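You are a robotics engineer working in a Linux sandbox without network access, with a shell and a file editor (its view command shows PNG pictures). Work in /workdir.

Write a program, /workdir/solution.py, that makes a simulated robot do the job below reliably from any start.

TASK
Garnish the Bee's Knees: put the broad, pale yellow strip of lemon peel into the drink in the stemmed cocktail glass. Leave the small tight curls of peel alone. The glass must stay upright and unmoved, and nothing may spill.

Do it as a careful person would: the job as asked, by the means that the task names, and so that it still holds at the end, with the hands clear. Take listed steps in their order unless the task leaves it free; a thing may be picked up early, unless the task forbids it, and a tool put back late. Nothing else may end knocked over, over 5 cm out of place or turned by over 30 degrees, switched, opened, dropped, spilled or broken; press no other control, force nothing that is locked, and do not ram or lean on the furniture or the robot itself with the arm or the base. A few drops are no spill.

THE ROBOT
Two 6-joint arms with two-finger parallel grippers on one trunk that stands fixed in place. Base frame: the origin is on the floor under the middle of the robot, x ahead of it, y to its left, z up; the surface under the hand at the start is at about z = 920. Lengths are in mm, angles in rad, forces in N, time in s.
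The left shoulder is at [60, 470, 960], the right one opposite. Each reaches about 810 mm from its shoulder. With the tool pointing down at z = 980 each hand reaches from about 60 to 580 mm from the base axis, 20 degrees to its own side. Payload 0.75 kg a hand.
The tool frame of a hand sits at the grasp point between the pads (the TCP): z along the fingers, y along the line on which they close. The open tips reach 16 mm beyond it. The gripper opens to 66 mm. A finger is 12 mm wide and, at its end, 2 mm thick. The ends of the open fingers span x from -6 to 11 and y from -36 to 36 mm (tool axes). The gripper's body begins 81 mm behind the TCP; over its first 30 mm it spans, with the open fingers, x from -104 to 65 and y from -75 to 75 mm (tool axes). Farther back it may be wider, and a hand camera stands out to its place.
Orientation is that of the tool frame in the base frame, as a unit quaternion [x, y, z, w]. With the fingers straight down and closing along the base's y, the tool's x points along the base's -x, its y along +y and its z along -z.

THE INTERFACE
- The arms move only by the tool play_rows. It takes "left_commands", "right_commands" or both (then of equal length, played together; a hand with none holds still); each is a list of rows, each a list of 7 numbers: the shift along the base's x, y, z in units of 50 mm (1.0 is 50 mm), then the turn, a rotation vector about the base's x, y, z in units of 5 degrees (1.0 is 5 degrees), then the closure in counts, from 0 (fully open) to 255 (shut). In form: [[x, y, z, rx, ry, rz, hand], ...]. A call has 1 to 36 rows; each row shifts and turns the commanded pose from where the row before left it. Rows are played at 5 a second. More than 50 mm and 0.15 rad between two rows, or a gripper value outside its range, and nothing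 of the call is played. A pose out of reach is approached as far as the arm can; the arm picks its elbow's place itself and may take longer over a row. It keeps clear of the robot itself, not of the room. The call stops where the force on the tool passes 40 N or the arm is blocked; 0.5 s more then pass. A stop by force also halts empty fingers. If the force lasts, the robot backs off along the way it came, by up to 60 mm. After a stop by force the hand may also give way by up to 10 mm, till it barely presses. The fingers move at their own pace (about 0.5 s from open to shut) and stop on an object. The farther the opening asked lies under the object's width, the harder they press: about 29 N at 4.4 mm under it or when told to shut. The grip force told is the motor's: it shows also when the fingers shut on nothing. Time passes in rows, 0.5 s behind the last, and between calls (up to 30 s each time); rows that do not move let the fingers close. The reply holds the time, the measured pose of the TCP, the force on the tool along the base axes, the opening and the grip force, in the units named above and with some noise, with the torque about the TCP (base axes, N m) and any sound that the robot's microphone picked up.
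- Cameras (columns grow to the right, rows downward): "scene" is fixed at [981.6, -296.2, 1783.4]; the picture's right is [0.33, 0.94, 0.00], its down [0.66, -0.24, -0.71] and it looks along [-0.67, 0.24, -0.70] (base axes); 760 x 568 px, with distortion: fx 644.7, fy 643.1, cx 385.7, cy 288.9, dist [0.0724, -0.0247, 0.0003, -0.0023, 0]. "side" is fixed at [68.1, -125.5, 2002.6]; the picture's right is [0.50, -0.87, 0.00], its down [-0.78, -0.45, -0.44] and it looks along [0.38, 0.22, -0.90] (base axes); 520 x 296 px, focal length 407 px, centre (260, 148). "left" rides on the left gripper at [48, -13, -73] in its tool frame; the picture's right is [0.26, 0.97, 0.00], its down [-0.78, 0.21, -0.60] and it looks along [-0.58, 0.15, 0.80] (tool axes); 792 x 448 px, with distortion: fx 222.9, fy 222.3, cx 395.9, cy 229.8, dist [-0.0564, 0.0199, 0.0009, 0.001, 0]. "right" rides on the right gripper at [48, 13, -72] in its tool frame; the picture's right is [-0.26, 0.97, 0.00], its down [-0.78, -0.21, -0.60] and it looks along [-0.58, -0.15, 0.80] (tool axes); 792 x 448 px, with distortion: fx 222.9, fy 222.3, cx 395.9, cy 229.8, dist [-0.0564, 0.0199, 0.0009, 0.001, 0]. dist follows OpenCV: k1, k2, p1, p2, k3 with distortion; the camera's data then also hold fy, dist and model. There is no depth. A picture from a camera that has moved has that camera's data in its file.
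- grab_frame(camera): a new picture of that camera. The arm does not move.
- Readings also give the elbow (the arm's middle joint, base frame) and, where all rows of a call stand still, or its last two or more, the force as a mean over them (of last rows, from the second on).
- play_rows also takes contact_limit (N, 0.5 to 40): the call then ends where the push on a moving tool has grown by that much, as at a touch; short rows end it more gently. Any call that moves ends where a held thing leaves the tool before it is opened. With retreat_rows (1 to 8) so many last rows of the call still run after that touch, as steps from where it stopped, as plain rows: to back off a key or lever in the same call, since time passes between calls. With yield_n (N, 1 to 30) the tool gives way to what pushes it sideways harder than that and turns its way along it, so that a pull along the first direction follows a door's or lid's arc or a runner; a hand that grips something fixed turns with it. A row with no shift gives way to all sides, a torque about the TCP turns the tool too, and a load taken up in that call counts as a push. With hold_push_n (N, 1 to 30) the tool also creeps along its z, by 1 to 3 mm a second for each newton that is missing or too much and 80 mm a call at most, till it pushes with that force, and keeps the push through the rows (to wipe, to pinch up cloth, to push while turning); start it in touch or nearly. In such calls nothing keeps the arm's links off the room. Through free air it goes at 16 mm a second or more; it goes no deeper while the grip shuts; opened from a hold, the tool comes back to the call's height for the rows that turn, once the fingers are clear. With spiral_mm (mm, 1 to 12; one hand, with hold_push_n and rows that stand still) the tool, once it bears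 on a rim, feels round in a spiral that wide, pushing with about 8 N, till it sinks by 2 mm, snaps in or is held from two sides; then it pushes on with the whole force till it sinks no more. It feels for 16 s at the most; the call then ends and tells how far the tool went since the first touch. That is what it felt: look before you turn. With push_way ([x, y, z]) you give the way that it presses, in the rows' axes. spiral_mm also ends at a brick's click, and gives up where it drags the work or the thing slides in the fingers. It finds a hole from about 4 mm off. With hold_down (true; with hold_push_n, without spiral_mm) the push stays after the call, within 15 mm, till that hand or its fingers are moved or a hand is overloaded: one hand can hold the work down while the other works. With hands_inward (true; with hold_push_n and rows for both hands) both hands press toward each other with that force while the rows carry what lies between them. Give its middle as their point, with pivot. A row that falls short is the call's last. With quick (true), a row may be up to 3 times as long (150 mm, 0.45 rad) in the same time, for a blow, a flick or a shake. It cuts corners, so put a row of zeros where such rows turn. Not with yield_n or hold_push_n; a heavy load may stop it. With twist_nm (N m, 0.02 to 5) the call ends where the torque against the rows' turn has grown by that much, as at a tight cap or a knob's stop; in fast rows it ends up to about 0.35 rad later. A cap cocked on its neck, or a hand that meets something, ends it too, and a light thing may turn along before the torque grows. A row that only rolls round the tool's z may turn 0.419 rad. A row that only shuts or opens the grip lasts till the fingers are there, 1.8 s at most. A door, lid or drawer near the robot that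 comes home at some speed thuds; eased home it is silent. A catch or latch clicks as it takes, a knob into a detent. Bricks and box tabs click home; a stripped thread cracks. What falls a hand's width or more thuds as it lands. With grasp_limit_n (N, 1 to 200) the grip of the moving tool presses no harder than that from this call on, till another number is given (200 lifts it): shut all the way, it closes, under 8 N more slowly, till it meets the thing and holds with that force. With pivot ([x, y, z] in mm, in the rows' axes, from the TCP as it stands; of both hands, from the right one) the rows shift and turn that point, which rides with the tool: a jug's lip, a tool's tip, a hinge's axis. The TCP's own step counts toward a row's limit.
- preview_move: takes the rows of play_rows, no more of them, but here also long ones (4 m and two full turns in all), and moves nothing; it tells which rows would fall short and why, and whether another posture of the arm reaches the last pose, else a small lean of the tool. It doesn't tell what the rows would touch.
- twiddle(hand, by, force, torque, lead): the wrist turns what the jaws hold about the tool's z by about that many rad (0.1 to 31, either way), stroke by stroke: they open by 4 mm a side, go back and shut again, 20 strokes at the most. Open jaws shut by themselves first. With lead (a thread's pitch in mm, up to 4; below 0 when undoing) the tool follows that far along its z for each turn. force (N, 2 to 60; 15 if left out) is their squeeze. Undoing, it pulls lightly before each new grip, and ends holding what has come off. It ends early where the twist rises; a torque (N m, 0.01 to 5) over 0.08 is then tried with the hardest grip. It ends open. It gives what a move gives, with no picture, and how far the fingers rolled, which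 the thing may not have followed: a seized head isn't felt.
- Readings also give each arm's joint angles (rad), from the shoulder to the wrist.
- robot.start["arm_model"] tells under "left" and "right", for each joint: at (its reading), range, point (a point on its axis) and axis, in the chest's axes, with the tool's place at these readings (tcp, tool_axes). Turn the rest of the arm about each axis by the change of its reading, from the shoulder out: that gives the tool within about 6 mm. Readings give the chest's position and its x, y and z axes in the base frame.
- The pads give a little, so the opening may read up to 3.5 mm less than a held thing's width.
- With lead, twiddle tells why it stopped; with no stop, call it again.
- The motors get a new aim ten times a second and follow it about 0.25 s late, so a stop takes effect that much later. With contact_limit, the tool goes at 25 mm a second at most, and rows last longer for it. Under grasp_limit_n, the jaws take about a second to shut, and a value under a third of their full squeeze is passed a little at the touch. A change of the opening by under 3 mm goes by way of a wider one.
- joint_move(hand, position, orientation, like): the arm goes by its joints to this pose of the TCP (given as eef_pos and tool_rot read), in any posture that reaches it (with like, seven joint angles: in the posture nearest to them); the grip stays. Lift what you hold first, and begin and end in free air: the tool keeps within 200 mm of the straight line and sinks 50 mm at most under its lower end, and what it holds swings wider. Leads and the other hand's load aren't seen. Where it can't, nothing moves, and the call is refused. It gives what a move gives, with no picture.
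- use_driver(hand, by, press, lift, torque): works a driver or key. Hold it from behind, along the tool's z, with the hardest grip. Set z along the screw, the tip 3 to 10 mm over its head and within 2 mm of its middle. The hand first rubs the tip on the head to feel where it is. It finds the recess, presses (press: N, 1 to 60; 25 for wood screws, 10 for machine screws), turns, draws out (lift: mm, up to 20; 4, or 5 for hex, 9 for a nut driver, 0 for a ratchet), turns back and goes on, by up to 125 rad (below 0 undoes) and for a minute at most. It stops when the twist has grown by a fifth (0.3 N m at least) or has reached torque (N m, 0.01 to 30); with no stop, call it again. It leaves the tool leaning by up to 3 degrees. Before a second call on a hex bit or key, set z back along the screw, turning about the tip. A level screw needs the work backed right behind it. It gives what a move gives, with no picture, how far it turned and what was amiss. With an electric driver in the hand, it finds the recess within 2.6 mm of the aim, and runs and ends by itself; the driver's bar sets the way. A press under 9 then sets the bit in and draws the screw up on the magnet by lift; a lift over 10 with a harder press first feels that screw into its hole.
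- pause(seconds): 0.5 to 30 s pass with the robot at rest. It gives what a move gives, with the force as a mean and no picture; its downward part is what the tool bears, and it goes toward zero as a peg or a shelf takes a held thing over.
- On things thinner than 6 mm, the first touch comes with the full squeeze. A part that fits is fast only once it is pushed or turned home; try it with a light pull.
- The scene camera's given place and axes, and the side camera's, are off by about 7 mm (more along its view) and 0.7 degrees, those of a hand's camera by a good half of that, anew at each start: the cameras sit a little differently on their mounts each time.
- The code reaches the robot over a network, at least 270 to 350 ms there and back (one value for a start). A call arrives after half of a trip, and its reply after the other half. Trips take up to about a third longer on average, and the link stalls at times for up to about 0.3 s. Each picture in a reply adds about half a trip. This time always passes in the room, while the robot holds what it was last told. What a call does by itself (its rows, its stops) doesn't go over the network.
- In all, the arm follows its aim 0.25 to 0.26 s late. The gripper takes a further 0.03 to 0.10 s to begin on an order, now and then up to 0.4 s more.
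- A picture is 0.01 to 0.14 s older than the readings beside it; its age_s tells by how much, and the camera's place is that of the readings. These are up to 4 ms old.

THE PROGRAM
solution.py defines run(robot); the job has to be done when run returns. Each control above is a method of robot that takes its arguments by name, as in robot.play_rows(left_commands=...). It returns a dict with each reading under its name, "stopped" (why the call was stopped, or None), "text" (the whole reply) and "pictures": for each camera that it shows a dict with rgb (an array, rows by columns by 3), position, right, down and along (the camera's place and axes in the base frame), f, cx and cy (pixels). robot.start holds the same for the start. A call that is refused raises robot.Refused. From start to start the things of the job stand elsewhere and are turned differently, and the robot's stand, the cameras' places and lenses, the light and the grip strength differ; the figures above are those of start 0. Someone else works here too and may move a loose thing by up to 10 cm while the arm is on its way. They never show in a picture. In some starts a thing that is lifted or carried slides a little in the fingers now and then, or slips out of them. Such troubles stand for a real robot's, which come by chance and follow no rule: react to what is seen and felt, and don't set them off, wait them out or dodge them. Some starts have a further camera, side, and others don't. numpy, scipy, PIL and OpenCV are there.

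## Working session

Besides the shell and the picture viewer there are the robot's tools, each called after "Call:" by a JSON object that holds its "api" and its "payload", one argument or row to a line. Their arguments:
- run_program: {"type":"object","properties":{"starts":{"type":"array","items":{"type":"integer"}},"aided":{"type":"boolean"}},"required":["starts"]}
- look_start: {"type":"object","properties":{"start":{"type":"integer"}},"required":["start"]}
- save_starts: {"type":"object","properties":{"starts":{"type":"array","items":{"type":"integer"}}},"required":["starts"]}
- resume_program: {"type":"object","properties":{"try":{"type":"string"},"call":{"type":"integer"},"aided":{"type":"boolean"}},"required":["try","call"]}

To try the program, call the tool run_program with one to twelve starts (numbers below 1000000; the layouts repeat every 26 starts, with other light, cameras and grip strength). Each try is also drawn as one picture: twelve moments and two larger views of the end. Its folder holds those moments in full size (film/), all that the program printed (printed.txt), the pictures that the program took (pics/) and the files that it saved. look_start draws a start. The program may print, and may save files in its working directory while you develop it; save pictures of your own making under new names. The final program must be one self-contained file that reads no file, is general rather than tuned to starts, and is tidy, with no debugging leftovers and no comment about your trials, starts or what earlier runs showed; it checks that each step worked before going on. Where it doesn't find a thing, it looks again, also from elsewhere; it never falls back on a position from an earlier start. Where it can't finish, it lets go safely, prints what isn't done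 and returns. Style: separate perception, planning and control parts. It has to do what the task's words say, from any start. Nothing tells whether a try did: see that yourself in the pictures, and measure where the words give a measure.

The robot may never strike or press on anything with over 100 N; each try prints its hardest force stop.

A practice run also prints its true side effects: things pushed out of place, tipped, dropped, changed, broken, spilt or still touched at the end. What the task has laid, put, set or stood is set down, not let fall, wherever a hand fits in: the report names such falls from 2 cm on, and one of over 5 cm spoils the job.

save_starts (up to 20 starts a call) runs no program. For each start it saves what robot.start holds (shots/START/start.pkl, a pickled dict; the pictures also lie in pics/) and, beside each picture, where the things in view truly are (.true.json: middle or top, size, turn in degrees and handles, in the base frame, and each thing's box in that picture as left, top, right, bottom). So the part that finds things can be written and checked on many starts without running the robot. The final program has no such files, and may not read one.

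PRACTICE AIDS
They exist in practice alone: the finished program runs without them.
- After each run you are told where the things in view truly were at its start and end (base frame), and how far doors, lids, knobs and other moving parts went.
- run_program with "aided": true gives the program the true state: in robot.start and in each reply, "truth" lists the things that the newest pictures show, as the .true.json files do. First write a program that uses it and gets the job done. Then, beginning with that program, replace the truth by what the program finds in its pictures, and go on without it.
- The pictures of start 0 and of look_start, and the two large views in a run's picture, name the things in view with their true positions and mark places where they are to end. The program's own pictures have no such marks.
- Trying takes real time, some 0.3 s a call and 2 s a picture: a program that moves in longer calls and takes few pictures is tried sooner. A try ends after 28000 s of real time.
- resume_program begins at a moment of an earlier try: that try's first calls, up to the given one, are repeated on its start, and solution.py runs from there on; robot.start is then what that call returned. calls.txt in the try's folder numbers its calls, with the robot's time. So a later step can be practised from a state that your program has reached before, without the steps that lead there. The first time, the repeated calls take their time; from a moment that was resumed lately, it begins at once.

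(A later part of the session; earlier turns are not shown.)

Call:
{"api": "run_program", "payload": {
  "starts": [3],
  "aided": true
}}

```text
start 3: the program ran to its end; ended at 625 s after 437 calls; force stops 0; side effects: none; picture: runs/010_start3/film.png
truly, at the start (base frame, mm): broad lemon twist middle [334.0, 151.0, 924.0], turned 180.0 degrees; cocktail glass middle [573.0, -114.0, 979.0], turned 133.0 degrees; lemon wedge middle [373.0, -498.0, 940.0]; lemon half middle [455.0, -455.0, 951.0], turned -90.0 degrees; cutting board middle [430.0, -500.0, 926.0], turned -90.0 degrees; lemon half middle [465.0, -540.0, 951.0], turned -50.0 degrees; cocktail strainer middle [425.0, 630.0, 925.0], turned 110.0 degrees; lemon twist middle [401.0, -264.0, 932.0], turned -79.0 degrees; jigger middle [565.0, 485.0, 978.0], turned -90.0 degrees; lemon twist middle [433.0, -267.0, 932.0], turned -90.0 degrees; lemon twist middle [417.0, -252.0, 932.0], turned -89.0 degrees; garnish dish middle [432.0, -260.0, 929.0], turned -90.0 degrees; coaster middle [360.0, -780.0, 923.0], turned -85.0 degrees; shaker lid middle [705.0, 465.0, 1097.0], turned -90.0 degrees; small funnel middle [565.0, -710.0, 964.0], turned -90.0 degrees; empty swing-top bottle stopper middle [705.0, -595.0, 1113.0], turned to -0.0 degrees (shut 0.0, open 180.0)
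truly, at the end (base frame, mm): broad lemon twist middle [412.0, 200.0, 924.0], turned 164.0 degrees; cocktail glass middle [573.0, -114.0, 979.0], turned 133.0 degrees; lemon wedge middle [373.0, -498.0, 940.0]; lemon half middle [455.0, -455.0, 951.0], turned -90.0 degrees; cutting board middle [430.0, -500.0, 926.0], turned -90.0 degrees; gin bottle middle [670.0, 145.0, 1072.0], turned -120.0 degrees; lemon half middle [465.0, -540.0, 951.0], turned -50.0 degrees; honey syrup bottle middle [698.0, 242.0, 1014.0], turned -103.0 degrees; honey syrup bottle lever middle [691.0, 253.0, 1072.0], turned to 25.0 degrees (shut 0.0, open 135.0); lemon twist middle [401.0, -264.0, 932.0], turned -79.0 degrees; jigger middle [565.0, 485.0, 978.0], turned -90.0 degrees; lemon twist middle [433.0, -267.0, 932.0], turned -90.0 degrees; lemon twist middle [417.0, -252.0, 932.0], turned -89.0 degrees; lemon juice bottle middle [730.0, 306.0, 1014.0], turned -80.0 degrees; garnish dish middle [432.0, -260.0, 929.0], turned -90.0 degrees; gin bottle cap middle [670.0, 145.0, 1218.0], turned -120.0 degrees
truly, parts that move: empty swing-top bottle stopper turns from 0 (shut) to 180 (open) degrees: -0 at the start, -0 to -0 on the way, -0 at the end; empty swing-top bottle bail turns from 0 (shut) to 170 (open) degrees: -0 at the start, -0 to -0 on the way, -0 at the end; honey syrup bottle stopper turns from 0 (shut) to 180 (open) degrees: -63.8 at the start, -63.8 to -63.8 on the way, -63.8 at the end; honey syrup bottle bail turns from 0 (shut) to 170 (open) degrees: 160.2 at the start, 160.2 to 160.2 on the way, 160.2 at the end; honey syrup bottle lever turns from 0 (shut) to 135 (open) degrees: 25 at the start, 25 to 25 on the way, 25 at the end; lemon juice bottle bail turns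 from 0 (shut) to 170 (open) degrees: 168.1 at the start, 168.1 to 168.1 on the way, 168.1 at the end; lemon juice bottle stopper turns from 0 (shut) to 180 (open) degrees: -157.3 at the start, -157.3 to -157.3 on the way, -157.3 at the end
```

```bash
cd /workdir && cat runs/010_start3/dbg.txt 2>/dev/null | sed -E 's/ +/ /g'
```

```text
skew [-0.1 2. -0.2]
19 t 15 o 2 F 6.0 meas [-3.9 -0.3] W [38.2 28.6 21.4] [21.4 21.4] OK shut move [-0. 2. 0.] 
43 t 15 o 2 F 14.0 meas [-3.8 -1.6] W [20.6] [20.6 20.6] OK shut move [-1. 3. 0.] 
65 t 15 o 5 F 6.0 meas [-6.3 -1.2] W [21.6] [21.4 21.4] OK shut move [0. 5. 0.] 
87 t 15 o 5 F 14.0 meas [-5.3 0. ] W [20.9] [20.9 20.9] OK shut move [-0. 4. 0.] 
110 t 15 o -1 F 6.0 meas [-2.3 0.2] W [21.6] [21.6 21.6] OK shut move [0. 2. 0.] 
132 t 15 o -1 F 14.0 meas [ 1.1 -1.7] W [20.9] [20.6 20.6] OK shut move [-0. 4. 0.] 
153 t 15 o 8 F 6.0 meas [-10.1 -0.8] W [21.1] [20.9 20.9] OK shut move [-1. 4. 0.] 
175 t 15 o 8 F 14.0 meas [-9.6 -0.2] W [20.2] [20.2 20.2] OK shut move [-1. 5. 0.] 
197 t 15 o -4 F 6.0 meas [ 4.4 -3.3] W [19.2] [ 0. -1.] FAIL shut move [2. 1. 1.] [ 1. -2. 0.]
213 t 15 o -4 F 14.0 meas [ 1.7 -0.8] W [20.9] [20.6 20.6] OK shut move [-0. 4. 0.] 
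skew [0.2 2.3 0.1]
243 t 40 o 3 F 6.0 meas [-9.8 -0.7] W [20.4] [20.2 20.2] OK shut move [-2. 3. 0.] 
264 t 40 o 3 F 14.0 meas [-7.3 -0.1] W [20.9] [20.4 20.4] OK shut move [0. 4. 0.] 
288 t 40 o 6 F 6.0 meas [-10.7 0.5] W [19.7] [19.4 19.4] OK shut move [-3. 1. 0.] 
311 t 40 o 6 F 14.0 meas [-9.6 -1.2] W [20.2] [19.9 19.9] OK shut move [-0. 1. 0.] 
333 t 40 o 0 F 6.0 meas [-5.2 -0.8] W [21.6] [21.4 21.4] OK shut move [-0. 5. 0.] 
354 t 40 o 0 F 14.0 meas [-4.7 -0.4] W [20.9] [20.6 20.6] OK shut move [0. 2. 0.] 
375 t 40 o 9 F 6.0 meas [-14.2 -0.3] W [13.4] [ 0. -1.] FAIL shut move [-10. 3. 0.] [-11. 3. 0.]
391 t 40 o 9 F 14.0 meas [-14.4 -1.1] W [0.] [-1 -1] FAIL shut move [-11. 3. 0.] [-11. 3. 0.]
405 t 40 o -3 F 6.0 meas [ 0.1 -0.6] W [21.6] [21.4 21.4] OK shut move [0. 2. 0.] 
426 t 40 o -3 F 14.0 meas [-3.1 -1.3] W [20.9] [20.6 20.6] OK shut move [1. 0. 0.] 
```

```bash
cd /workdir && cat mk.sh && wc -l src/*.py && cat src/00_head.py src/20_plan.py
```

```text
#!/bin/bash
cd /workdir
if [ "$1" = final ]; then cat src/[0-4]*.py > solution.py; else cat src/[0-4]*.py src/dbg.py $1 > solution.py; fi
python3 -m py_compile solution.py && wc -l solution.py
  179 src/00_head.py
  161 src/10_perc.py
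  137 src/12_glass.py
  115 src/14_scene.py
  220 src/20_plan.py
  130 src/30_arm.py
  228 src/40_job.py
   64 src/dbg.py
 1234 total
"""Garnish a cocktail: put the broad strip of lemon peel into the drink in the stemmed glass.

Lengths are in mm and angles in rad, in the base frame unless a name says otherwise.
The file has four parts: models, perception, planning and control.
"""

import copy
import itertools
from dataclasses import dataclass

import cv2
import numpy as np
from scipy.optimize import least_squares
from scipy.spatial.transform import Rotation

# ======================================================================================
# Models: the things of the job, the arm and the cameras
# ======================================================================================

UP = np.array([0.0, 0.0, 1.0])
COUNTER_Z = 920.0

STRIP_LENGTH, STRIP_WIDTH = 37.0, 21.5
STRIP_SPREAD = np.array([10.0, 5.2])  # standard deviations of its area, along and across
STRIP_RISE = 4.0  # its face above the surface that it lies on
STRIP_Z = COUNTER_Z + STRIP_RISE

GLASS_HEIGHT, BOWL_DEPTH = 118.0, 48.0
RIM_RADIUS = 43.3
FOOT_RADIUS = 34.0
DRINK_RADIUS, DRINK_BELOW_RIM = 42.3, 11.3
RIM_Z = COUNTER_Z + GLASS_HEIGHT

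SHOULDER = {"left": np.array([60.0, 470.0, 960.0]), "right": np.array([60.0, -470.0, 960.0])}
UPPER_ARM = np.array([60.0, 0.0, 300.0])
FOREARM = 300.0
WRIST_TO_TCP = 200.0
TIP = np.array([4.5, 0.0, 16.0])  # the point between the fingertips, in the tool frame
HAND_CAMERA = np.array([48.0, 0.0, -72.0])
FULL_OPENING = 66.0
RELEASE_GAP = 4.0  # by which each finger gives way to let go
LONGEST_STRETCH = 598.0  # from the shoulder to the wrist
JOINT_LOW = np.array([-2.9, -1.7, 0.2, -2.9, 0.2, -2.9])
JOINT_HIGH = np.array([2.9, 1.17, 3.0, 2.9, 2.13, 2.9])


def turn(axis, angle):
    """Rotation matrix about the y or z axis."""
    c, s = np.cos(angle), np.sin(angle)
    if axis == "z":
        return np.array([[c, -s, 0.0], [s, c, 0.0], [0.0, 0.0, 1.0]])
    return np.array([[c, 0.0, s], [0.0, 1.0, 0.0], [-s, 0.0, c]])


def level(heading):
    """Horizontal unit vector."""
    return np.array([np.cos(heading), np.sin(heading), 0.0])


def wrapped(angle, period=2 * np.pi):
    return (angle + period / 2) % period - period / 2


def apart(a, b):
    """Horizontal distance."""
    return float(np.hypot(a[0] - b[0], a[1] - b[1]))


def bearing(side, point):
    """Heading from a shoulder to a point."""
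    offset = point[:2] - SHOULDER[side][:2]
    return float(np.arctan2(offset[1], offset[0]))


def tool_frame(heading, tilt):
    """Tool axes with the fingers leaning from straight down toward a heading, both tips level."""
    return turn("z", heading) @ turn("y", -tilt) @ np.diag([-1.0, 1.0, -1.0])


def wrist_place(tip, frame):
    return tip - frame @ (TIP + WRIST_TO_TCP * UP)


def stretch(side, tip, frame):
    return float(np.linalg.norm(wrist_place(tip, frame) - SHOULDER[side]))


def forward_kinematics(side, q):
    """Tip position and tool axes at six joint angles."""
    upper = turn("z", q[0]) @ turn("y", q[1])
    fore = upper @ turn("y", q[2])
    frame = fore @ turn("z", q[3]) @ turn("y", q[4]) @ turn("z", q[5])
    wrist = SHOULDER[side] + upper @ UPPER_ARM + FOREARM * fore[:, 2]
    return wrist + frame @ (TIP + WRIST_TO_TCP * UP), frame


def inverse_kinematics(side, tip, frame):
    """Joint angles with the elbow up; a wrist beyond reach is drawn in toward the shoulder."""
    wrist = wrist_place(tip, frame) - SHOULDER[side]
    upper, crank = np.linalg.norm(UPPER_ARM), np.arctan2(UPPER_ARM[0], UPPER_ARM[2])
    span = min(np.linalg.norm(wrist), LONGEST_STRETCH + 4)
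    bend = np.arccos((span**2 - upper**2 - FOREARM**2) / (2 * upper * FOREARM))
    waist = np.arctan2(wrist[1], wrist[0])
    lean = np.arctan2(np.hypot(wrist[0], wrist[1]), wrist[2])
    lean -= np.arctan2(FOREARM * np.sin(bend), upper + FOREARM * np.cos(bend))
    hand = (turn("z", waist) @ turn("y", lean + bend)).T @ frame
    return np.array([waist, lean - crank, bend + crank, np.arctan2(hand[1, 2], hand[0, 2]),
                     np.arccos(np.clip(hand[2, 2], -1, 1)), np.arctan2(hand[2, 1], -hand[2, 0])])


def reachable(side, tip, frame, limit=LONGEST_STRETCH):
    if stretch(side, tip, frame) > limit:
        return False
    q = inverse_kinematics(side, tip, frame)
    return bool(np.all(q > JOINT_LOW) and np.all(q < JOINT_HIGH))


def between(start, goal, step, turn_step):
    """Evenly spaced poses from one (tip, frame) to another, without the first."""
    shift = goal[0] - start[0]
    spin = Rotation.from_matrix(goal[1] @ start[1].T).as_rotvec()
    count = max(1, int(np.ceil(max(np.linalg.norm(shift) / step, np.linalg.norm(spin) / turn_step))))
    return [(start[0] + shift * k / count, Rotation.from_rotvec(spin * k / count).as_matrix() @ start[1])
            for k in range(1, count + 1)]


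class View:
    """One picture with its camera. A hand's view also knows the tool's pose (tip, frame)."""

    def __init__(self, picture, tip=None, frame=None):
        self.rgb = np.asarray(picture["rgb"], np.float32)
        self.origin = np.array(picture["position"], float)
        self.axes = np.array([picture["right"], picture["down"], picture["along"]], float)
        self.lens = np.array([[picture["f"], 0.0, picture["cx"]],
                              [0.0, picture.get("fy", picture["f"]), picture["cy"]],
                              [0.0, 0.0, 1.0]])
        self.dist = np.array(picture.get("dist", np.zeros(5)), float)
        self.tip, self.frame = tip, frame

    def project(self, points):
        """Pixels of points; those far outside the field of view get negative ones."""
        local = (np.asarray(points, float) - self.origin) @ self.axes.T
        depth = np.maximum(local[..., 2], 1e-6)
        x, y = np.clip(local[..., 0] / depth, -9, 9), np.clip(local[..., 1] / depth, -9, 9)
        k1, k2, p1, p2, k3 = self.dist
        r2 = x * x + y * y
        gain = 1 + r2 * (k1 + r2 * (k2 + r2 * k3))
        bent = np.stack([x * gain + 2 * p1 * x * y + p2 * (r2 + 2 * x * x),
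                         y * gain + 2 * p2 * x * y + p1 * (r2 + 2 * y * y)], -1)
        pixels = bent * np.diag(self.lens)[:2] + self.lens[:2, 2]
        pixels[r2 > 1.5 * np.sum((self.lens[:2, 2] / self.lens[0, 0]) ** 2)] = -99.0
        return pixels

    def shows(self, pixels, margin=1):
        height, width = self.rgb.shape[:2]
        u, v = pixels[..., 0], pixels[..., 1]
        return (u >= margin) & (u < width - 1 - margin) & (v >= margin) & (v < height - 1 - margin)

    def rays(self, pixels):
        flat = cv2.undistortPoints(np.asarray(pixels, float).reshape(-1, 1, 2), self.lens, self.dist)
        rays = np.c_[flat[:, 0], np.ones(len(flat))] @ self.axes
        return rays / np.linalg.norm(rays, axis=1, keepdims=True)

    def on_plane(self, pixels, z):
        """Where the rays of pixels meet the level plane at height z below the camera."""
        rays = self.rays(pixels)
        return self.origin + rays * (z - self.origin[2]) / np.minimum(rays[:, 2:], -1e-3)

    def pixels_per_mm(self, point):
        return self.lens[0, 0] / max((point - self.origin) @ self.axes[2], 20.0)

    def skewed(self, skew):
        """A hand's view with the hand turned about its tip by a rotation vector."""
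        rotation = Rotation.from_rotvec(skew).as_matrix()
        other = copy.copy(self)
        other.origin = self.tip + rotation @ (self.origin - self.tip)
        other.axes, other.frame = self.axes @ rotation.T, rotation @ self.frame
        return other



# ======================================================================================
# Planning
# ======================================================================================

TRAVEL_Z = RIM_Z + 50.0
EASY_STRETCH = 568.0  # beyond it, the joints' friction reads as ever more force
LOOK_RANGES = (220.0, 160.0, 130.0)
RELAY_COST = 5.0

# The hand as balls (x, y, z, radius in the tool frame); a finger's y counts from its pad.
BODY_BALLS = ([(0, y, -93, 27) for y in (-58, -29, 0, 29, 58)]
              + [(-40, 0, -115, 26), (-82, 0, -110, 33), (50, 0, -80, 22), (30, 0, -105, 24)]
              + [(0, 0, z, 36) for z in (-135, -170, -200)])
FINGER_BALLS = [(4, 2, 10, 6), (4, 5, -4, 10), (2, 10, -22, 16), (3, 12, -45, 22), (0, 12, -68, 24)]


def park_pose(side):
    return np.array([300.0, SHOULDER[side][1], 1140.0]), tool_frame(0.0, 0.0)


def lookouts():
    """Poses from which the hands' cameras see the counter from above."""
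    return [(side, np.array([x, sign * y, 1150.0]), tool_frame(-sign * swing, 0.15))
            for x, y, swing in ((350.0, 150.0, 0.5), (370.0, 380.0, 0.0))
            for side, sign in (("left", 1.0), ("right", -1.0))]


def drawn_in(side, tip, frame):
    """A pose, moved level toward the shoulder as far as it takes to reach it with ease."""
    wrist = wrist_place(tip, frame) - SHOULDER[side]
    outward = np.hypot(wrist[0], wrist[1])
    excess = max(outward - np.sqrt((LONGEST_STRETCH - 8) ** 2 - wrist[2] ** 2), 0.0)
    return tip - excess * np.r_[wrist[:2], 0.0] / outward, frame


def arm_balls(side, poses, opening):
    """Centres (pose by ball) and radii of balls that cover the hand and the forearm along a path."""
    balls = np.array(BODY_BALLS + [(x, sign * (y + opening / 2), z, radius)
                                   for x, y, z, radius in FINGER_BALLS for sign in (-1, 1)])
    centres = []
    for tip, frame in poses:
        q, wrist = inverse_kinematics(side, tip, frame), wrist_place(tip, frame)
        forearm = (turn("z", q[0]) @ turn("y", q[1] + q[2]))[:, 2]
        centres.append(np.vstack([tip + (balls[:, :3] - TIP) @ frame.T,
                                  wrist - np.outer([50, 100, 150, 200], forearm)]))
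    return np.array(centres), np.r_[balls[:, 3], [34.0] * 4]


def glass_clearance(centres, radii, glass):
    """Least gap between balls and the bowl, stem and foot of the glass."""
    sideways = np.linalg.norm(centres[..., :2] - glass[:2], axis=-1)
    gaps = [np.hypot(np.maximum(sideways - radius, 0), centres[..., 2] - np.clip(centres[..., 2], low, high)) - radii
            for radius, low, high in ((RIM_RADIUS + 2, RIM_Z - BOWL_DEPTH, RIM_Z), (6.0, COUNTER_Z, RIM_Z),
                                      (FOOT_RADIUS, COUNTER_Z, COUNTER_Z + 4))]
    return float(np.min(gaps))


def clutter_cost(centres, radii, clutter):
    """Grows with how deep balls dip into space that may be taken."""
    offsets = np.array([[0, 0, -1], [1, 0, 0], [-1, 0, 0], [0, 1, 0], [0, -1, 0]])
    points = centres[:, :, None] + offsets * (radii + 10)[:, None, None]
    depth = clutter.height_at(points) - np.maximum(points[..., 2], COUNTER_Z)
    return float(np.clip(depth, 0, 40).max(axis=(0, 2)).sum() / 60)


def reach_cost(side, poses):
    if not all(reachable(side, *pose) for pose in poses):
        return np.inf
    return (max(max(stretch(side, *pose) for pose in poses) - EASY_STRETCH, 0.0) / 14) ** 2


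@dataclass
class Grasp:
    """A way of coming down on the strip: to take it, or to set it down."""

    side: str
    heading: float
    tilt: float
    span: float  # of the strip between the fingers: its width or its length
    cost: float = 0.0

    @property
    def frame(self):
        return tool_frame(self.heading, self.tilt)

    @property
    def opening(self):
        return self.span + 22.0

    @property
    def tolerance(self):
        """How far from the strip's middle the fingers may close on it."""
        return 4.0 if self.span == STRIP_WIDTH else 2.5

    @property
    def tip_height(self):
        """Of the tip over the counter when the fingers' lower corners touch it."""
        return 5.0 * np.sin(self.tilt)

    def path(self, centre):
        """Poses from the travel height down to the touch, for the strip's centre."""
        frame, ahead = self.frame, level(self.heading)
        touch = centre + (self.tip_height - STRIP_RISE) * UP + 5.0 * np.tan(self.tilt) * ahead
        entry = touch - frame[:, 2] * (TRAVEL_Z - touch[2]) / np.cos(self.tilt) - 15.0 * ahead
        above = [drawn_in(self.side, tip, frame) for tip in (entry, touch - 85 * frame[:, 2], touch + 42 * UP)]
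        return above + [(touch + 20 * UP, frame), (touch, frame)]

    def path_cost(self, centre, scene):
        """For the reach and the room that it takes; infinite where it can't be done."""
        path = self.path(centre)
        cost = reach_cost(self.side, path[-2:]) if all(reachable(self.side, *pose) for pose in path) else np.inf
        if np.isinf(cost):
            return cost
        swept = path[:1] + [pose for a, b in zip(path, path[1:]) for pose in between(a, b, 35.0, 1.0)]
        balls = arm_balls(self.side, swept, self.opening)
        clearance = glass_clearance(*balls, scene.glass.place)
        if clearance < 6.0:
            return np.inf
        off_line = wrapped(self.heading - bearing(self.side, centre))
        return (cost + (max(32.0 - clearance, 0.0) / 8) ** 2 + clutter_cost(*balls, scene.clutter)
                + 0.5 * (off_line / np.radians(70)) ** 2 + 0.5 * ((self.tilt - np.radians(22)) / np.radians(20)) ** 2)


def cheapest(options):
    return min((option for option in options if np.isfinite(option.cost)), key=lambda o: o.cost, default=None)


def plan_grasp(side, centre, axis, scene):
    """The best way for an arm to take a strip whose long axis has the given heading, or None."""
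    options = []
    for quarter, slant, tilt in itertools.product(range(4), (0, -10, 10, -20, 20), (0, 10, 20, 30, 35, 40, 45, 50)):
        heading = wrapped(axis + np.radians(90 * quarter + slant))
        lengthwise = quarter % 2 == 1
        if abs(wrapped(heading - bearing(side, centre))) < np.radians(105):
            grasp = Grasp(side, heading, np.radians(tilt), STRIP_LENGTH if lengthwise else STRIP_WIDTH)
            grasp.cost = (grasp.path_cost(centre, scene) + (slant / (9 if lengthwise else 14)) ** 2
                          + 1.5 * lengthwise + 3.0 * (tilt > 45))
            options.append(grasp)
    return cheapest(options)


@dataclass
class Serving:
    """A way of bringing the strip into the glass."""

    side: str
    heading: float
    tilt: float
    cost: float = 0.0

    def look_pose(self, rim_centre, distance):
        """The camera at a distance from the rim, which shows clear of the fingers."""
        tilt = min(self.tilt, np.radians(50))
        frame, sight = tool_frame(self.heading, tilt), tool_frame(self.heading, tilt + np.radians(9))[:, 2]
        return drawn_in(self.side, rim_centre - distance * sight - frame @ (HAND_CAMERA - TIP), frame)

    def release_pose(self, rim_centre, span):
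        """The tips over the middle of the drink, as low as the fingers keep clear of the rim."""
        frame, forward = tool_frame(self.heading, self.tilt), 6.0 * np.sin(self.tilt) * level(self.heading)
        corner, root = np.array(FINGER_EDGES[0][:2]) + [0.0, span / 2 + RELEASE_GAP, 0.0]
        edge = forward + (corner + np.linspace(0, 1.5, 40)[:, None] * (root - corner) - TIP) @ frame.T
        lowest = edge[np.hypot(edge[:, 0], edge[:, 1]) > RIM_RADIUS - 5, 2].min()
        return rim_centre + forward - min(lowest - 6.0, 4.0) * UP, frame


def plan_serving(side, glass, span, scene):
    """The best way for an arm to reach into the glass, or None."""
    options = []
    for swing, tilt in itertools.product((0, -15, 15, -30, 30), np.arange(25, 71, 2.5)):
        serving = Serving(side, bearing(side, glass) + np.radians(swing), np.radians(tilt))
        path = [serving.look_pose(glass, distance) for distance in LOOK_RANGES] + [serving.release_pose(glass, span)]
        serving.cost = reach_cost(side, path[-1:]) if all(reachable(side, *pose) for pose in path) else np.inf
        if np.isfinite(serving.cost):
            serving.cost += (0.3 * reach_cost(side, path) + (swing / 25) ** 2 + 0.5 * ((tilt - 28) / 20) ** 2
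                             + (max(tilt - 50, 0) / 8) ** 2
                             + 0.3 * clutter_cost(*arm_balls(side, path, span), scene.clutter))
            options.append(serving)
    return cheapest(options)


def serving_costs(holder, span, scene):
    """For each arm that can serve, the cost of doing so once the given arm holds the strip."""
    servings = [plan_serving(side, scene.glass.place, span, scene) for side in SHOULDER]
    return {s.side: s.cost + RELAY_COST * (s.side != holder) for s in servings if s}


def plan_pick(scene):
    """The grasp that leads best to the glass, by one arm or by way of both, or None."""
    grasps = list(filter(None, (plan_grasp(side, scene.strip.place, scene.strip.heading, scene) for side in SHOULDER)))
    for grasp in grasps:
        grasp.cost += min(serving_costs(grasp.side, grasp.span, scene).values(), default=np.inf)
    return cheapest(grasps)


def plan_server(held, scene):
    """The arm that is to put the held strip into the glass."""
    costs = serving_costs(held.side, held.span, scene)
    return min(costs, key=costs.get, default=held.side)


def plan_relay(held, taker, scene):
    """A bare spot between the arms and a way of setting the strip down there for the other arm, or None."""
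    spots = [np.r_[place, STRIP_Z] for place in lattice([480.0, 0.0], [90.0, 150.0], 30.0)]
    surroundings = np.pad(lattice([0.0, 0.0], [50.0, 50.0], 10.0), ((0, 0), (0, 1)))
    options = []
    for spot, swing in itertools.product(spots, range(-90, 91, 15)):
        lowering = Grasp(held.side, bearing(held.side, spot) + np.radians(swing), held.tilt, held.span)
        axis = lowering.heading + (np.pi / 2 if held.span == STRIP_LENGTH else 0.0)
        axis = bearing(taker, spot) + wrapped(axis - bearing(taker, spot), np.pi)
        lowering.cost = lowering.path_cost(spot, scene)
        if np.isfinite(lowering.cost):
            takings = [Grasp(taker, axis, np.radians(tilt), STRIP_WIDTH) for tilt in (20, 32, 42)]
            takings += [Grasp(taker, axis + sign * np.pi / 2, np.radians(30), STRIP_LENGTH, 1.5) for sign in (-1, 1)]
            lowering.cost += (min(taking.cost + taking.path_cost(spot, scene) for taking in takings)
                              + 30.0 * np.mean(scene.clutter.height_at(spot + surroundings) > COUNTER_Z))
            options.append((lowering.cost, spot, lowering))
    cost, spot, lowering = min(options, key=lambda option: option[0], default=(np.inf, None, None))
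    return (spot, lowering) if np.isfinite(cost) else None
```

```bash
cd /workdir && cat src/30_arm.py src/40_job.py src/dbg.py
```

```text
# ======================================================================================
# Control
# ======================================================================================

ROW_SHIFT, ROW_TURN, MOST_ROWS = 50.0, np.radians(5.0), 36
FAST, SLOW, CREEP = 22.0, 10.0, 4.0  # mm in a row
SHUT = 255.0
GRIP_FORCE = 6.0


class Setback(Exception):
    """A step did not work out; the job goes on from a fresh look."""


def friction_band(side, tip):
    """Least and most lead of each joint's command over its angle, within which it surely sticks."""
    load = apart(tip, SHOULDER[side])
    return (np.radians([-0.12, -0.0036 * load, -0.55, -0.15, -0.15, -0.15]),
            np.radians([0.12, 0.0, 0.0, 0.15, 0.3, 0.15]))


class Arm:
    """One arm: its readings, its camera, and moves that allow for the friction in its joints."""

    def __init__(self, robot, side):
        self.robot, self.side = robot, side
        self.closure = 0.0
        self.lead = np.zeros(6)
        self.way_back = []
        self.read(robot.start)
        self.seat = np.zeros(3)
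        start_picture = robot.start["pictures"].get(side)
        self.seat = camera_seat(self.view(start_picture) if start_picture else self.look(), self.opening)

    def read(self, reply):
        self.frame = Rotation.from_quat(reply[self.side + "_tool_rot"]).as_matrix()
        self.tip = np.array(reply[self.side + "_eef_pos"], float) + self.frame @ TIP
        self.opening = float(reply[self.side + "_width"])

    def view(self, picture):
        view = View(picture, self.tip, self.frame)
        view.origin = view.origin + self.frame @ self.seat
        return view

    def look(self):
        self.play([])
        return self.view(self.robot.grab_frame(camera=self.side)["pictures"][self.side])

    def play(self, poses, still_rows=1, **options):
        """Shift and turn the command as from the first of some poses through the others, then stand still."""
        path = poses[:1] + [pose for a, b in zip(poses, poses[1:]) for pose in between(a, b, 35.0, 0.13)]
        rows = []
        for (tip, frame), (next_tip, next_frame) in zip(path, path[1:]):
            shift = next_tip - tip - (next_frame - frame) @ TIP
            spin = Rotation.from_matrix(next_frame @ frame.T).as_rotvec()
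            rows.append([*(shift / ROW_SHIFT).tolist(), *(spin / ROW_TURN).tolist(), self.closure])
        rows += [[0.0] * 6 + [self.closure]] * still_rows
        for first in range(0, len(rows), MOST_ROWS):
            reply = self.robot.play_rows(**{self.side + "_commands": rows[first:first + MOST_ROWS]}, **options)
            self.read(reply)
            if reply["stopped"]:
                raise Setback(f"the {self.side} arm stopped ({reply['stopped']})")

    def move(self, tip, frame, step=FAST):
        """Go straight to a pose. Each joint's command leads by what it takes to get it moving."""
        q = inverse_kinematics(self.side, self.tip, self.frame)
        poses = [forward_kinematics(self.side, q + self.lead)]
        for pose in between((self.tip, self.frame), (tip, frame), step, 0.1):
            next_q = inverse_kinematics(self.side, *pose)
            self.lead = np.clip(self.lead + 12.0 * (next_q - q), *friction_band(self.side, pose[0]))
            q = next_q
            poses.append(forward_kinematics(self.side, q + self.lead))
        self.play(poses)

    def settle(self, tip, frame, step=SLOW, tolerance=2.0):
        """Go to a pose and correct until the readings agree; returns the distance left."""
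        for _ in range(4):
            self.move(tip, frame, step)
            if np.linalg.norm(self.tip - tip) <= tolerance:
                break
        return float(np.linalg.norm(self.tip - tip))

    def nudge(self, rise):
        """Shift the command alone up or down."""
        self.play([(self.tip, self.frame), (self.tip + rise * UP, self.frame)], still_rows=2)

    def touch_down(self, tip, frame):
        """Lower the tips to about a given pose, till they rest lightly on the counter."""
        self.move(tip - 5.0 * UP, frame, CREEP)
        aim = tip[2] - 5.0
        while self.tip[2] - aim < 5.5:
            if aim < tip[2] - 30.0:
                raise Setback("the fingers met no counter")
            self.nudge(-3.0)
            aim -= 3.0
        self.nudge(self.tip[2] - aim - 1.0)

    def withdraw(self):
        """Rise to the travel height by the way that led down."""
        while self.way_back:
            tip, frame = self.way_back[-1]
            if tip[2] > self.tip[2] + 5.0:
                self.move(tip, frame, SLOW if self.tip[2] < COUNTER_Z + 40 else FAST)
            self.way_back.pop()

    def park(self):
        self.withdraw()
        if np.linalg.norm(self.tip - park_pose(self.side)[0]) > 45.0:
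            self.move(*park_pose(self.side))

    def open_to(self, opening):
        self.closure = float(SHUT * (1 - min(opening / FULL_OPENING, 1.0)))
        self.play([], still_rows=4)

    def shut_on(self, span):
        """Close gently on the counter, with less weight on the tips if they drag; True if that span is gripped."""
        self.closure = SHUT
        for _ in range(3):
            self.play([], still_rows=4, grasp_limit_n=GRIP_FORCE)
            if self.opening < span + 3.5:
                break
            self.nudge(2.5)
        return span - 5.0 < self.opening < span + 5.0

    def grips(self):
        """Whether the shut fingers are held apart, with peel showing between them."""
        view = self.look()
        return self.closure == SHUT and self.opening > 0.45 * STRIP_WIDTH and peel_in_fingers(view)


class Job:
    """The steps of the job, each one checked, and what to do when one fails."""

    MOST_TRIES = 20

    def __init__(self, robot):
        self.robot = robot
        self.cameras = [name for name in ("scene", "side") if name in robot.start["pictures"]]
        self.arms = {side: Arm(robot, side) for side in SHOULDER}
        self.scene = None
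        self.held = None  # the grasp by which the strip is held
        self.may_be_in_drink = False
        self.not_strip, self.not_glass = [], []
        self.alarms = 0

    def run(self):
        for _ in range(self.MOST_TRIES):
            try:
                if self.advance():
                    self.park()
                    print("Done: the strip of peel is in the drink.")
                    return
            except (Setback, self.robot.Refused) as trouble:
                print(f"Looking again, as {trouble}.")
        self.give_up()

    def advance(self):
        """Take the job on from wherever it stands; True once the strip is seen in the drink."""
        if self.held:
            self.check_held()
        self.survey()
        if not self.held:
            if self.may_be_in_drink or not self.scene.strip:
                return self.check_drink()
            grasp = plan_pick(self.scene)
            if not grasp:
                self.not_strip.append(self.scene.strip.place)
                raise Setback("no hand can get at the strip")
            self.pick(grasp)
        server = plan_server(self.held, self.scene)
        if server != self.held.side:
            self.pass_on(server)
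            return False
        return self.serve()

    def park(self):
        for arm in self.arms.values():
            arm.park()

    def give_up(self):
        try:
            if self.held and self.arms[self.held.side].grips():
                self.pass_on(self.held.side)
            self.park()
        except (Setback, self.robot.Refused) as trouble:
            print(f"Could not tidy up, as {trouble}.")
        print("Not done: the strip of peel was not seen to end in the drink.")

    # ---- Looking ----

    def fixed_views(self):
        return [View(self.robot.grab_frame(camera=name)["pictures"][name]) for name in self.cameras]

    def survey(self):
        """Find the strip and the glass, with the hands' cameras too where the fixed ones leave doubt."""
        self.park()
        fixed = self.fixed_views()
        strips, glasses = [strip_finds(view) for view in fixed], [glass_finds(view) for view in fixed]
        for side, tip, frame in lookouts():
            strip, glass = likeliest(strips, self.not_strip), likeliest(glasses, self.not_glass)
            if glass and glass.merit > 0.17 and (self.held or self.may_be_in_drink or strip and strip.merit > 3.0):
                break
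            self.arms[side].move(tip, frame)
            view = self.arms[side].look()
            strips.append(strip_finds(view))
            glasses.append(glass_finds(view))
            self.arms[side].park()
        strip, glass = likeliest(strips, self.not_strip), likeliest(glasses, self.not_glass)
        if not glass:
            raise Setback("the glass wasn't found")
        strip = strip if strip and strip.merit > 1.5 and not self.held else None
        self.scene = Scene(strip, glass, Clutter(fixed, strip, glass), strips, glasses)

    def check_unmoved(self):
        """Make sure that the strip and the glass still stand as planned for."""
        views, scene = self.fixed_views(), self.scene
        moved = (has_moved(scene.strip.place, scene.strip_finds, [strip_finds(view) for view in views])
                 or has_moved(scene.glass.place, scene.glass_finds, [glass_finds(view) for view in views]))
        if moved and self.alarms < 4:
            self.alarms += 1
            raise Setback("something has been moved")

    # ---- Taking the strip ----

    def pick(self, grasp):
        arm, strip = self.arms[grasp.side], self.scene.strip
        arm.open_to(grasp.opening)
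        centre, skew, sightings = strip.place, np.zeros(3), []
        for stage in range(4):
            tip, frame = grasp.path(centre)[stage]
            frame = Rotation.from_rotvec(-skew * (stage == 3)).as_matrix() @ frame
            arm.move(tip, frame, FAST if stage < 2 else SLOW)
            arm.way_back.append((tip, frame))
            view = arm.look()
            patch = patch_near(view.skewed(skew), centre, (70.0, 40.0, 20.0, 20.0)[stage])
            if stage in (0, 2):
                self.check_unmoved()
            if not patch or (stage == 1 and patch.misfit(0.25) > 12.0):
                self.not_strip.append(strip.place)
                raise Setback("the hand's camera doesn't show the strip where it was seen")
            sightings.append((view, view.skewed(skew).project(patch.centre[None])))
            centre, skew, miss = triangulate(sightings)
            if miss > 6.0:
                raise Setback("the strip has shifted")
        self.straddle(arm, grasp, centre, skew)
        if not arm.shut_on(grasp.span):
            arm.open_to(grasp.opening)
            raise Setback("the fingers missed the strip")
        self.held = grasp
        arm.withdraw()
        self.check_held()

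    def straddle(self, arm, grasp, centre, skew):
        """Stand the open fingers on the counter on both sides of the strip."""
        frame = Rotation.from_rotvec(-skew).as_matrix() @ grasp.frame
        for tries_left in (2, 1, 0):
            above, touch = [tip for tip, _ in grasp.path(centre)[-2:]]
            if apart(arm.tip, above) > 2.5:
                arm.settle(touch + 16.0 * UP, frame, tolerance=2.5)
            arm.touch_down(touch, frame)
            centre = np.r_[centre[:2], arm.tip[2] - grasp.tip_height + STRIP_RISE]
            patch = patch_near(arm.look().skewed(skew), centre, 25.0)
            if patch:
                centre = patch.centre
                off = turn("z", -grasp.heading) @ (grasp.path(centre)[-1][0] - arm.tip)
                if abs(off[0]) < grasp.tolerance + 2.0 * (tries_left == 0) and abs(off[1]) < 6.0:
                    return
            arm.move(arm.tip + 16.0 * UP, frame, SLOW)
            if not patch:
                break
        raise Setback("the fingers didn't come down round the strip")

    def check_held(self):
        arm = self.arms[self.held.side]
        if not arm.grips():
            self.held, self.may_be_in_drink = None, apart(arm.tip, self.scene.glass.place) < 250.0
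            arm.open_to(FULL_OPENING)
            raise Setback("the strip is no longer in the fingers")

    def pass_on(self, taker):
        """Set the strip down where the given arm can take it."""
        arm = self.arms[self.held.side]
        arm.withdraw()
        relay = plan_relay(self.held, taker, self.scene)
        if not relay:
            raise Setback("there is no bare spot to set the strip down")
        spot, lowering = relay
        path = lowering.path(spot)
        for tip, frame in path[:-1]:
            arm.move(tip, frame, FAST if tip[2] > COUNTER_Z + 50 else SLOW)
            arm.way_back.append((tip, frame))
        arm.touch_down(*path[-1])
        arm.open_to(lowering.opening)
        self.held = None
        arm.park()

    # ---- Putting it into the drink ----

    def find_rim(self, arm, span):
        """Close in on the glass till two looks agree on its rim; returns the way to serve, the rim and the last view."""
        place, serving, fits, rim = self.scene.glass.place, None, [], None
        for distance in LOOK_RANGES + (145.0, 130.0, 150.0, 130.0):
            serving = serving or plan_serving(arm.side, place, span, self.scene)
            if not serving:
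                raise Setback(f"the glass is out of the {arm.side} arm's reach")
            arm.move(*serving.look_pose(place, distance), SLOW if fits else FAST)
            view = arm.look()
            rims = find_rims(view, np.r_[place[:2], RIM_Z - 3.0], (130.0, 130.0), 10.0, 0.07, (7, 2))
            if not rims or rims[0].score < LEAST_RIM_SCORE:
                self.not_glass.append(self.scene.glass.place)
                raise Setback("the hand's camera doesn't show the glass where it was seen")
            previous, rim = rim, agreed_rim(rims, fits[-2:])
            if apart(rim.centre, place) > 35.0:
                serving = None
            elif distance < 150.0 and np.linalg.norm(rim.centre - previous.centre) < 7.0:
                return serving, rim, view
            place = rim.centre
            fits.append(rims)
        raise Setback("the looks at the glass don't agree")

    def serve(self):
        arm = self.arms[self.held.side]
        serving, rim, _ = self.find_rim(arm, arm.opening)
        self.check_held()
        over = (arm.tip, arm.frame)
        uprighting = Rotation.from_rotvec(0.8 * np.array([-rim.slope[1], rim.slope[0], 0.0]))
        tip, frame = serving.release_pose(arm.tip + uprighting.apply(rim.centre - arm.tip), arm.opening)
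        arm.way_back = [over, drawn_in(arm.side, tip + 25.0 * UP, frame)]
        arm.move(*arm.way_back[-1], SLOW)
        arm.move(tip + 7.0 * UP, frame, CREEP)
        if arm.settle(tip, frame, CREEP, 2.5) > 6.0:
            raise Setback("the hand didn't get to its place over the drink")
        arm.open_to(arm.opening + 2 * RELEASE_GAP)
        self.held, self.may_be_in_drink = None, True
        arm.withdraw()
        arm.open_to(FULL_OPENING)
        view = arm.look()
        if peel_in_fingers(view) or peel_in_drink(view, rim) < LEAST_PEEL_AREA:
            raise Setback("the strip doesn't show in the drink")
        return True

    def check_drink(self):
        """Look into the glass with the arm that gets there best."""
        serving = cheapest(filter(None, (plan_serving(side, self.scene.glass.place, STRIP_WIDTH, self.scene)
                                         for side in self.arms)))
        if not serving:
            raise Setback("the glass is out of reach")
        _, rim, view = self.find_rim(self.arms[serving.side], STRIP_WIDTH)
        self.may_be_in_drink = False
        if peel_in_drink(view, rim) < LEAST_PEEL_AREA:
            raise Setback("the strip isn't in the drink")
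        return True


def run(robot):
    Job(robot).run()


# ---- development only
import pickle as _pk
LOG=[];_TXT=open('dbg.txt','w')
def D(*a):
    print(*[np.round(x,1) if isinstance(x,(np.ndarray,float)) else x for x in a],file=_TXT,flush=True)
_dg=lambda x:np.round(np.degrees(x),1)
class Spy:
    def __init__(s,r): s._r=r;s.start=r.start;s.Refused=r.Refused;s.truth={};s._t(r.start);s.n=0;s.last=r.start
    def _t(s,r):
        for t in r.get('truth') or []:
            if t['name'] in('broad lemon twist','cocktail glass'):
                k=t['name'].split()[-1]
                if k in s.truth and np.linalg.norm(np.subtract(t['centre'],s.truth[k]['centre']))>(1.5 if k=='glass' else 3): D('   TRUE',k,t['centre'])
                s.truth[k]=t
    def __getattr__(s,k):
        f=getattr(s._r,k)
        def g(**kw):
            r=f(**kw);s.n+=1;s._t(r)
            if k=='play_rows':
                s.last=r
                x=[l for l in r['text'].split('\n') if not l.startswith(('left_','right_','time','chest')) and 'joints allow' not in l]
                if x or r['stopped']: D('   !!',s.n,x)
            if k=='grab_frame' and kw['camera'] in('scene','side'):
                LOG.append(dict(n=s.n,cam=kw['camera'],pic=r['pictures'][kw['camera']],truth=dict(s.truth),tag=_who()))
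            s.pic=r.get('pictures')
            return r
        return g
def _who():
    import sys
    f=sys._getframe(1)
    while f and not(isinstance(f.f_locals.get('self'),Job) and f.f_code.co_name not in('fixed_views','<listcomp>')): f=f.f_back
    return f.f_code.co_name if f else ''
def _wrap(owner,name,after):
    f=owner[name] if isinstance(owner,dict) else getattr(owner,name)
    def g(*a,**k):
        r=f(*a,**k);after(r,*a);return r
    owner.__setitem__(name,g) if isinstance(owner,dict) else setattr(owner,name,g)
_wrap(Arm,'look',lambda v,s:LOG.append(dict(n=s.robot.n,cam=s.side,pic=s.robot.pic[s.side],tip=s.tip,frame=s.frame,seat=s.seat,opening=s.opening,truth=dict(s.robot.truth),tag=_who())))
_wrap(Arm,'move',lambda r,s,tip,frame,*a:D('  mv',s.robot.n,s.side[0],np.round(tip).astype(int),'err',s.tip-tip,'F',int(np.linalg.norm(s.robot.last[s.side+'_ft_force'])),'st',int(stretch(s.side,tip,frame)),'w',s.opening))
_wrap(Arm,'touch_down',lambda r,s,tip,frame:D(' touch',s.robot.n,'err',s.tip-tip,'F',np.array(s.robot.last[s.side+'_ft_force'])))
_wrap(Arm,'shut_on',lambda r,s,w:D(' shut',s.robot.n,s.opening,r))
_wrap(Arm,'nudge',lambda r,s,d:D('  nudge',float(d),s.tip,s.opening,'F',np.array(s.robot.last[s.side+'_ft_force'])))
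_G=globals()
_wrap(_G,'plan_pick',lambda g,sc:D('PICK',sc.strip.place,float(sc.strip.merit),sc.glass.place,'%.2f'%sc.glass.merit,*((g.side,_dg(g.heading),_dg(g.tilt),g.span,float(g.cost)) if g else ())))
_wrap(_G,'plan_relay',lambda r,*a:D('RELAY',r and(r[0],_dg(r[1].heading),round(r[1].cost,1))))
_wrap(_G,'triangulate',lambda r,*a:D(' tri',r[0],_dg(r[1]),r[2]))
_wrap(_G,'patch_near',lambda p,v,e,r:D(' patch',None) if p is None else D(' patch',p.centre-e,'tip',p.centre-v.tip,'sp',p.spread,'h',_dg(p.heading),'mis',float(p.misfit(.25))))
_fr=Job.find_rim
def _fr2(s,arm,span):
    r=_fr(s,arm,span);D(' SERVE tilt',_dg(r[0].tilt),'base drink');peel_in_drink(r[2],r[1]);return r
Job.find_rim=_fr2
_wrap(_G,'agreed_rim',lambda r,rims,e:D(' rim',r.centre,_dg(r.slope),'%.2f'%r.score,'top' if r is rims[0] else 'NOT TOP',['%.0f:%.2f'%(np.linalg.norm(x.centre-r.centre),x.score) for x in rims if np.linalg.norm(x.centre-r.centre)>5][:2]))
_wrap(_G,'peel_in_drink',lambda r,*a:D(' drink',r))
_wrap(_G,'peel_in_fingers',lambda r,*a:D(' fingers',r))
_print=print
def print(*a,**k):
    if not k:_print(*a,file=_TXT,flush=True)
    _print(*a,**k)
_run=run
def run(robot):
    try: _run(Spy(robot))
    finally: _pk.dump(LOG,open('log.pkl','wb'))
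```

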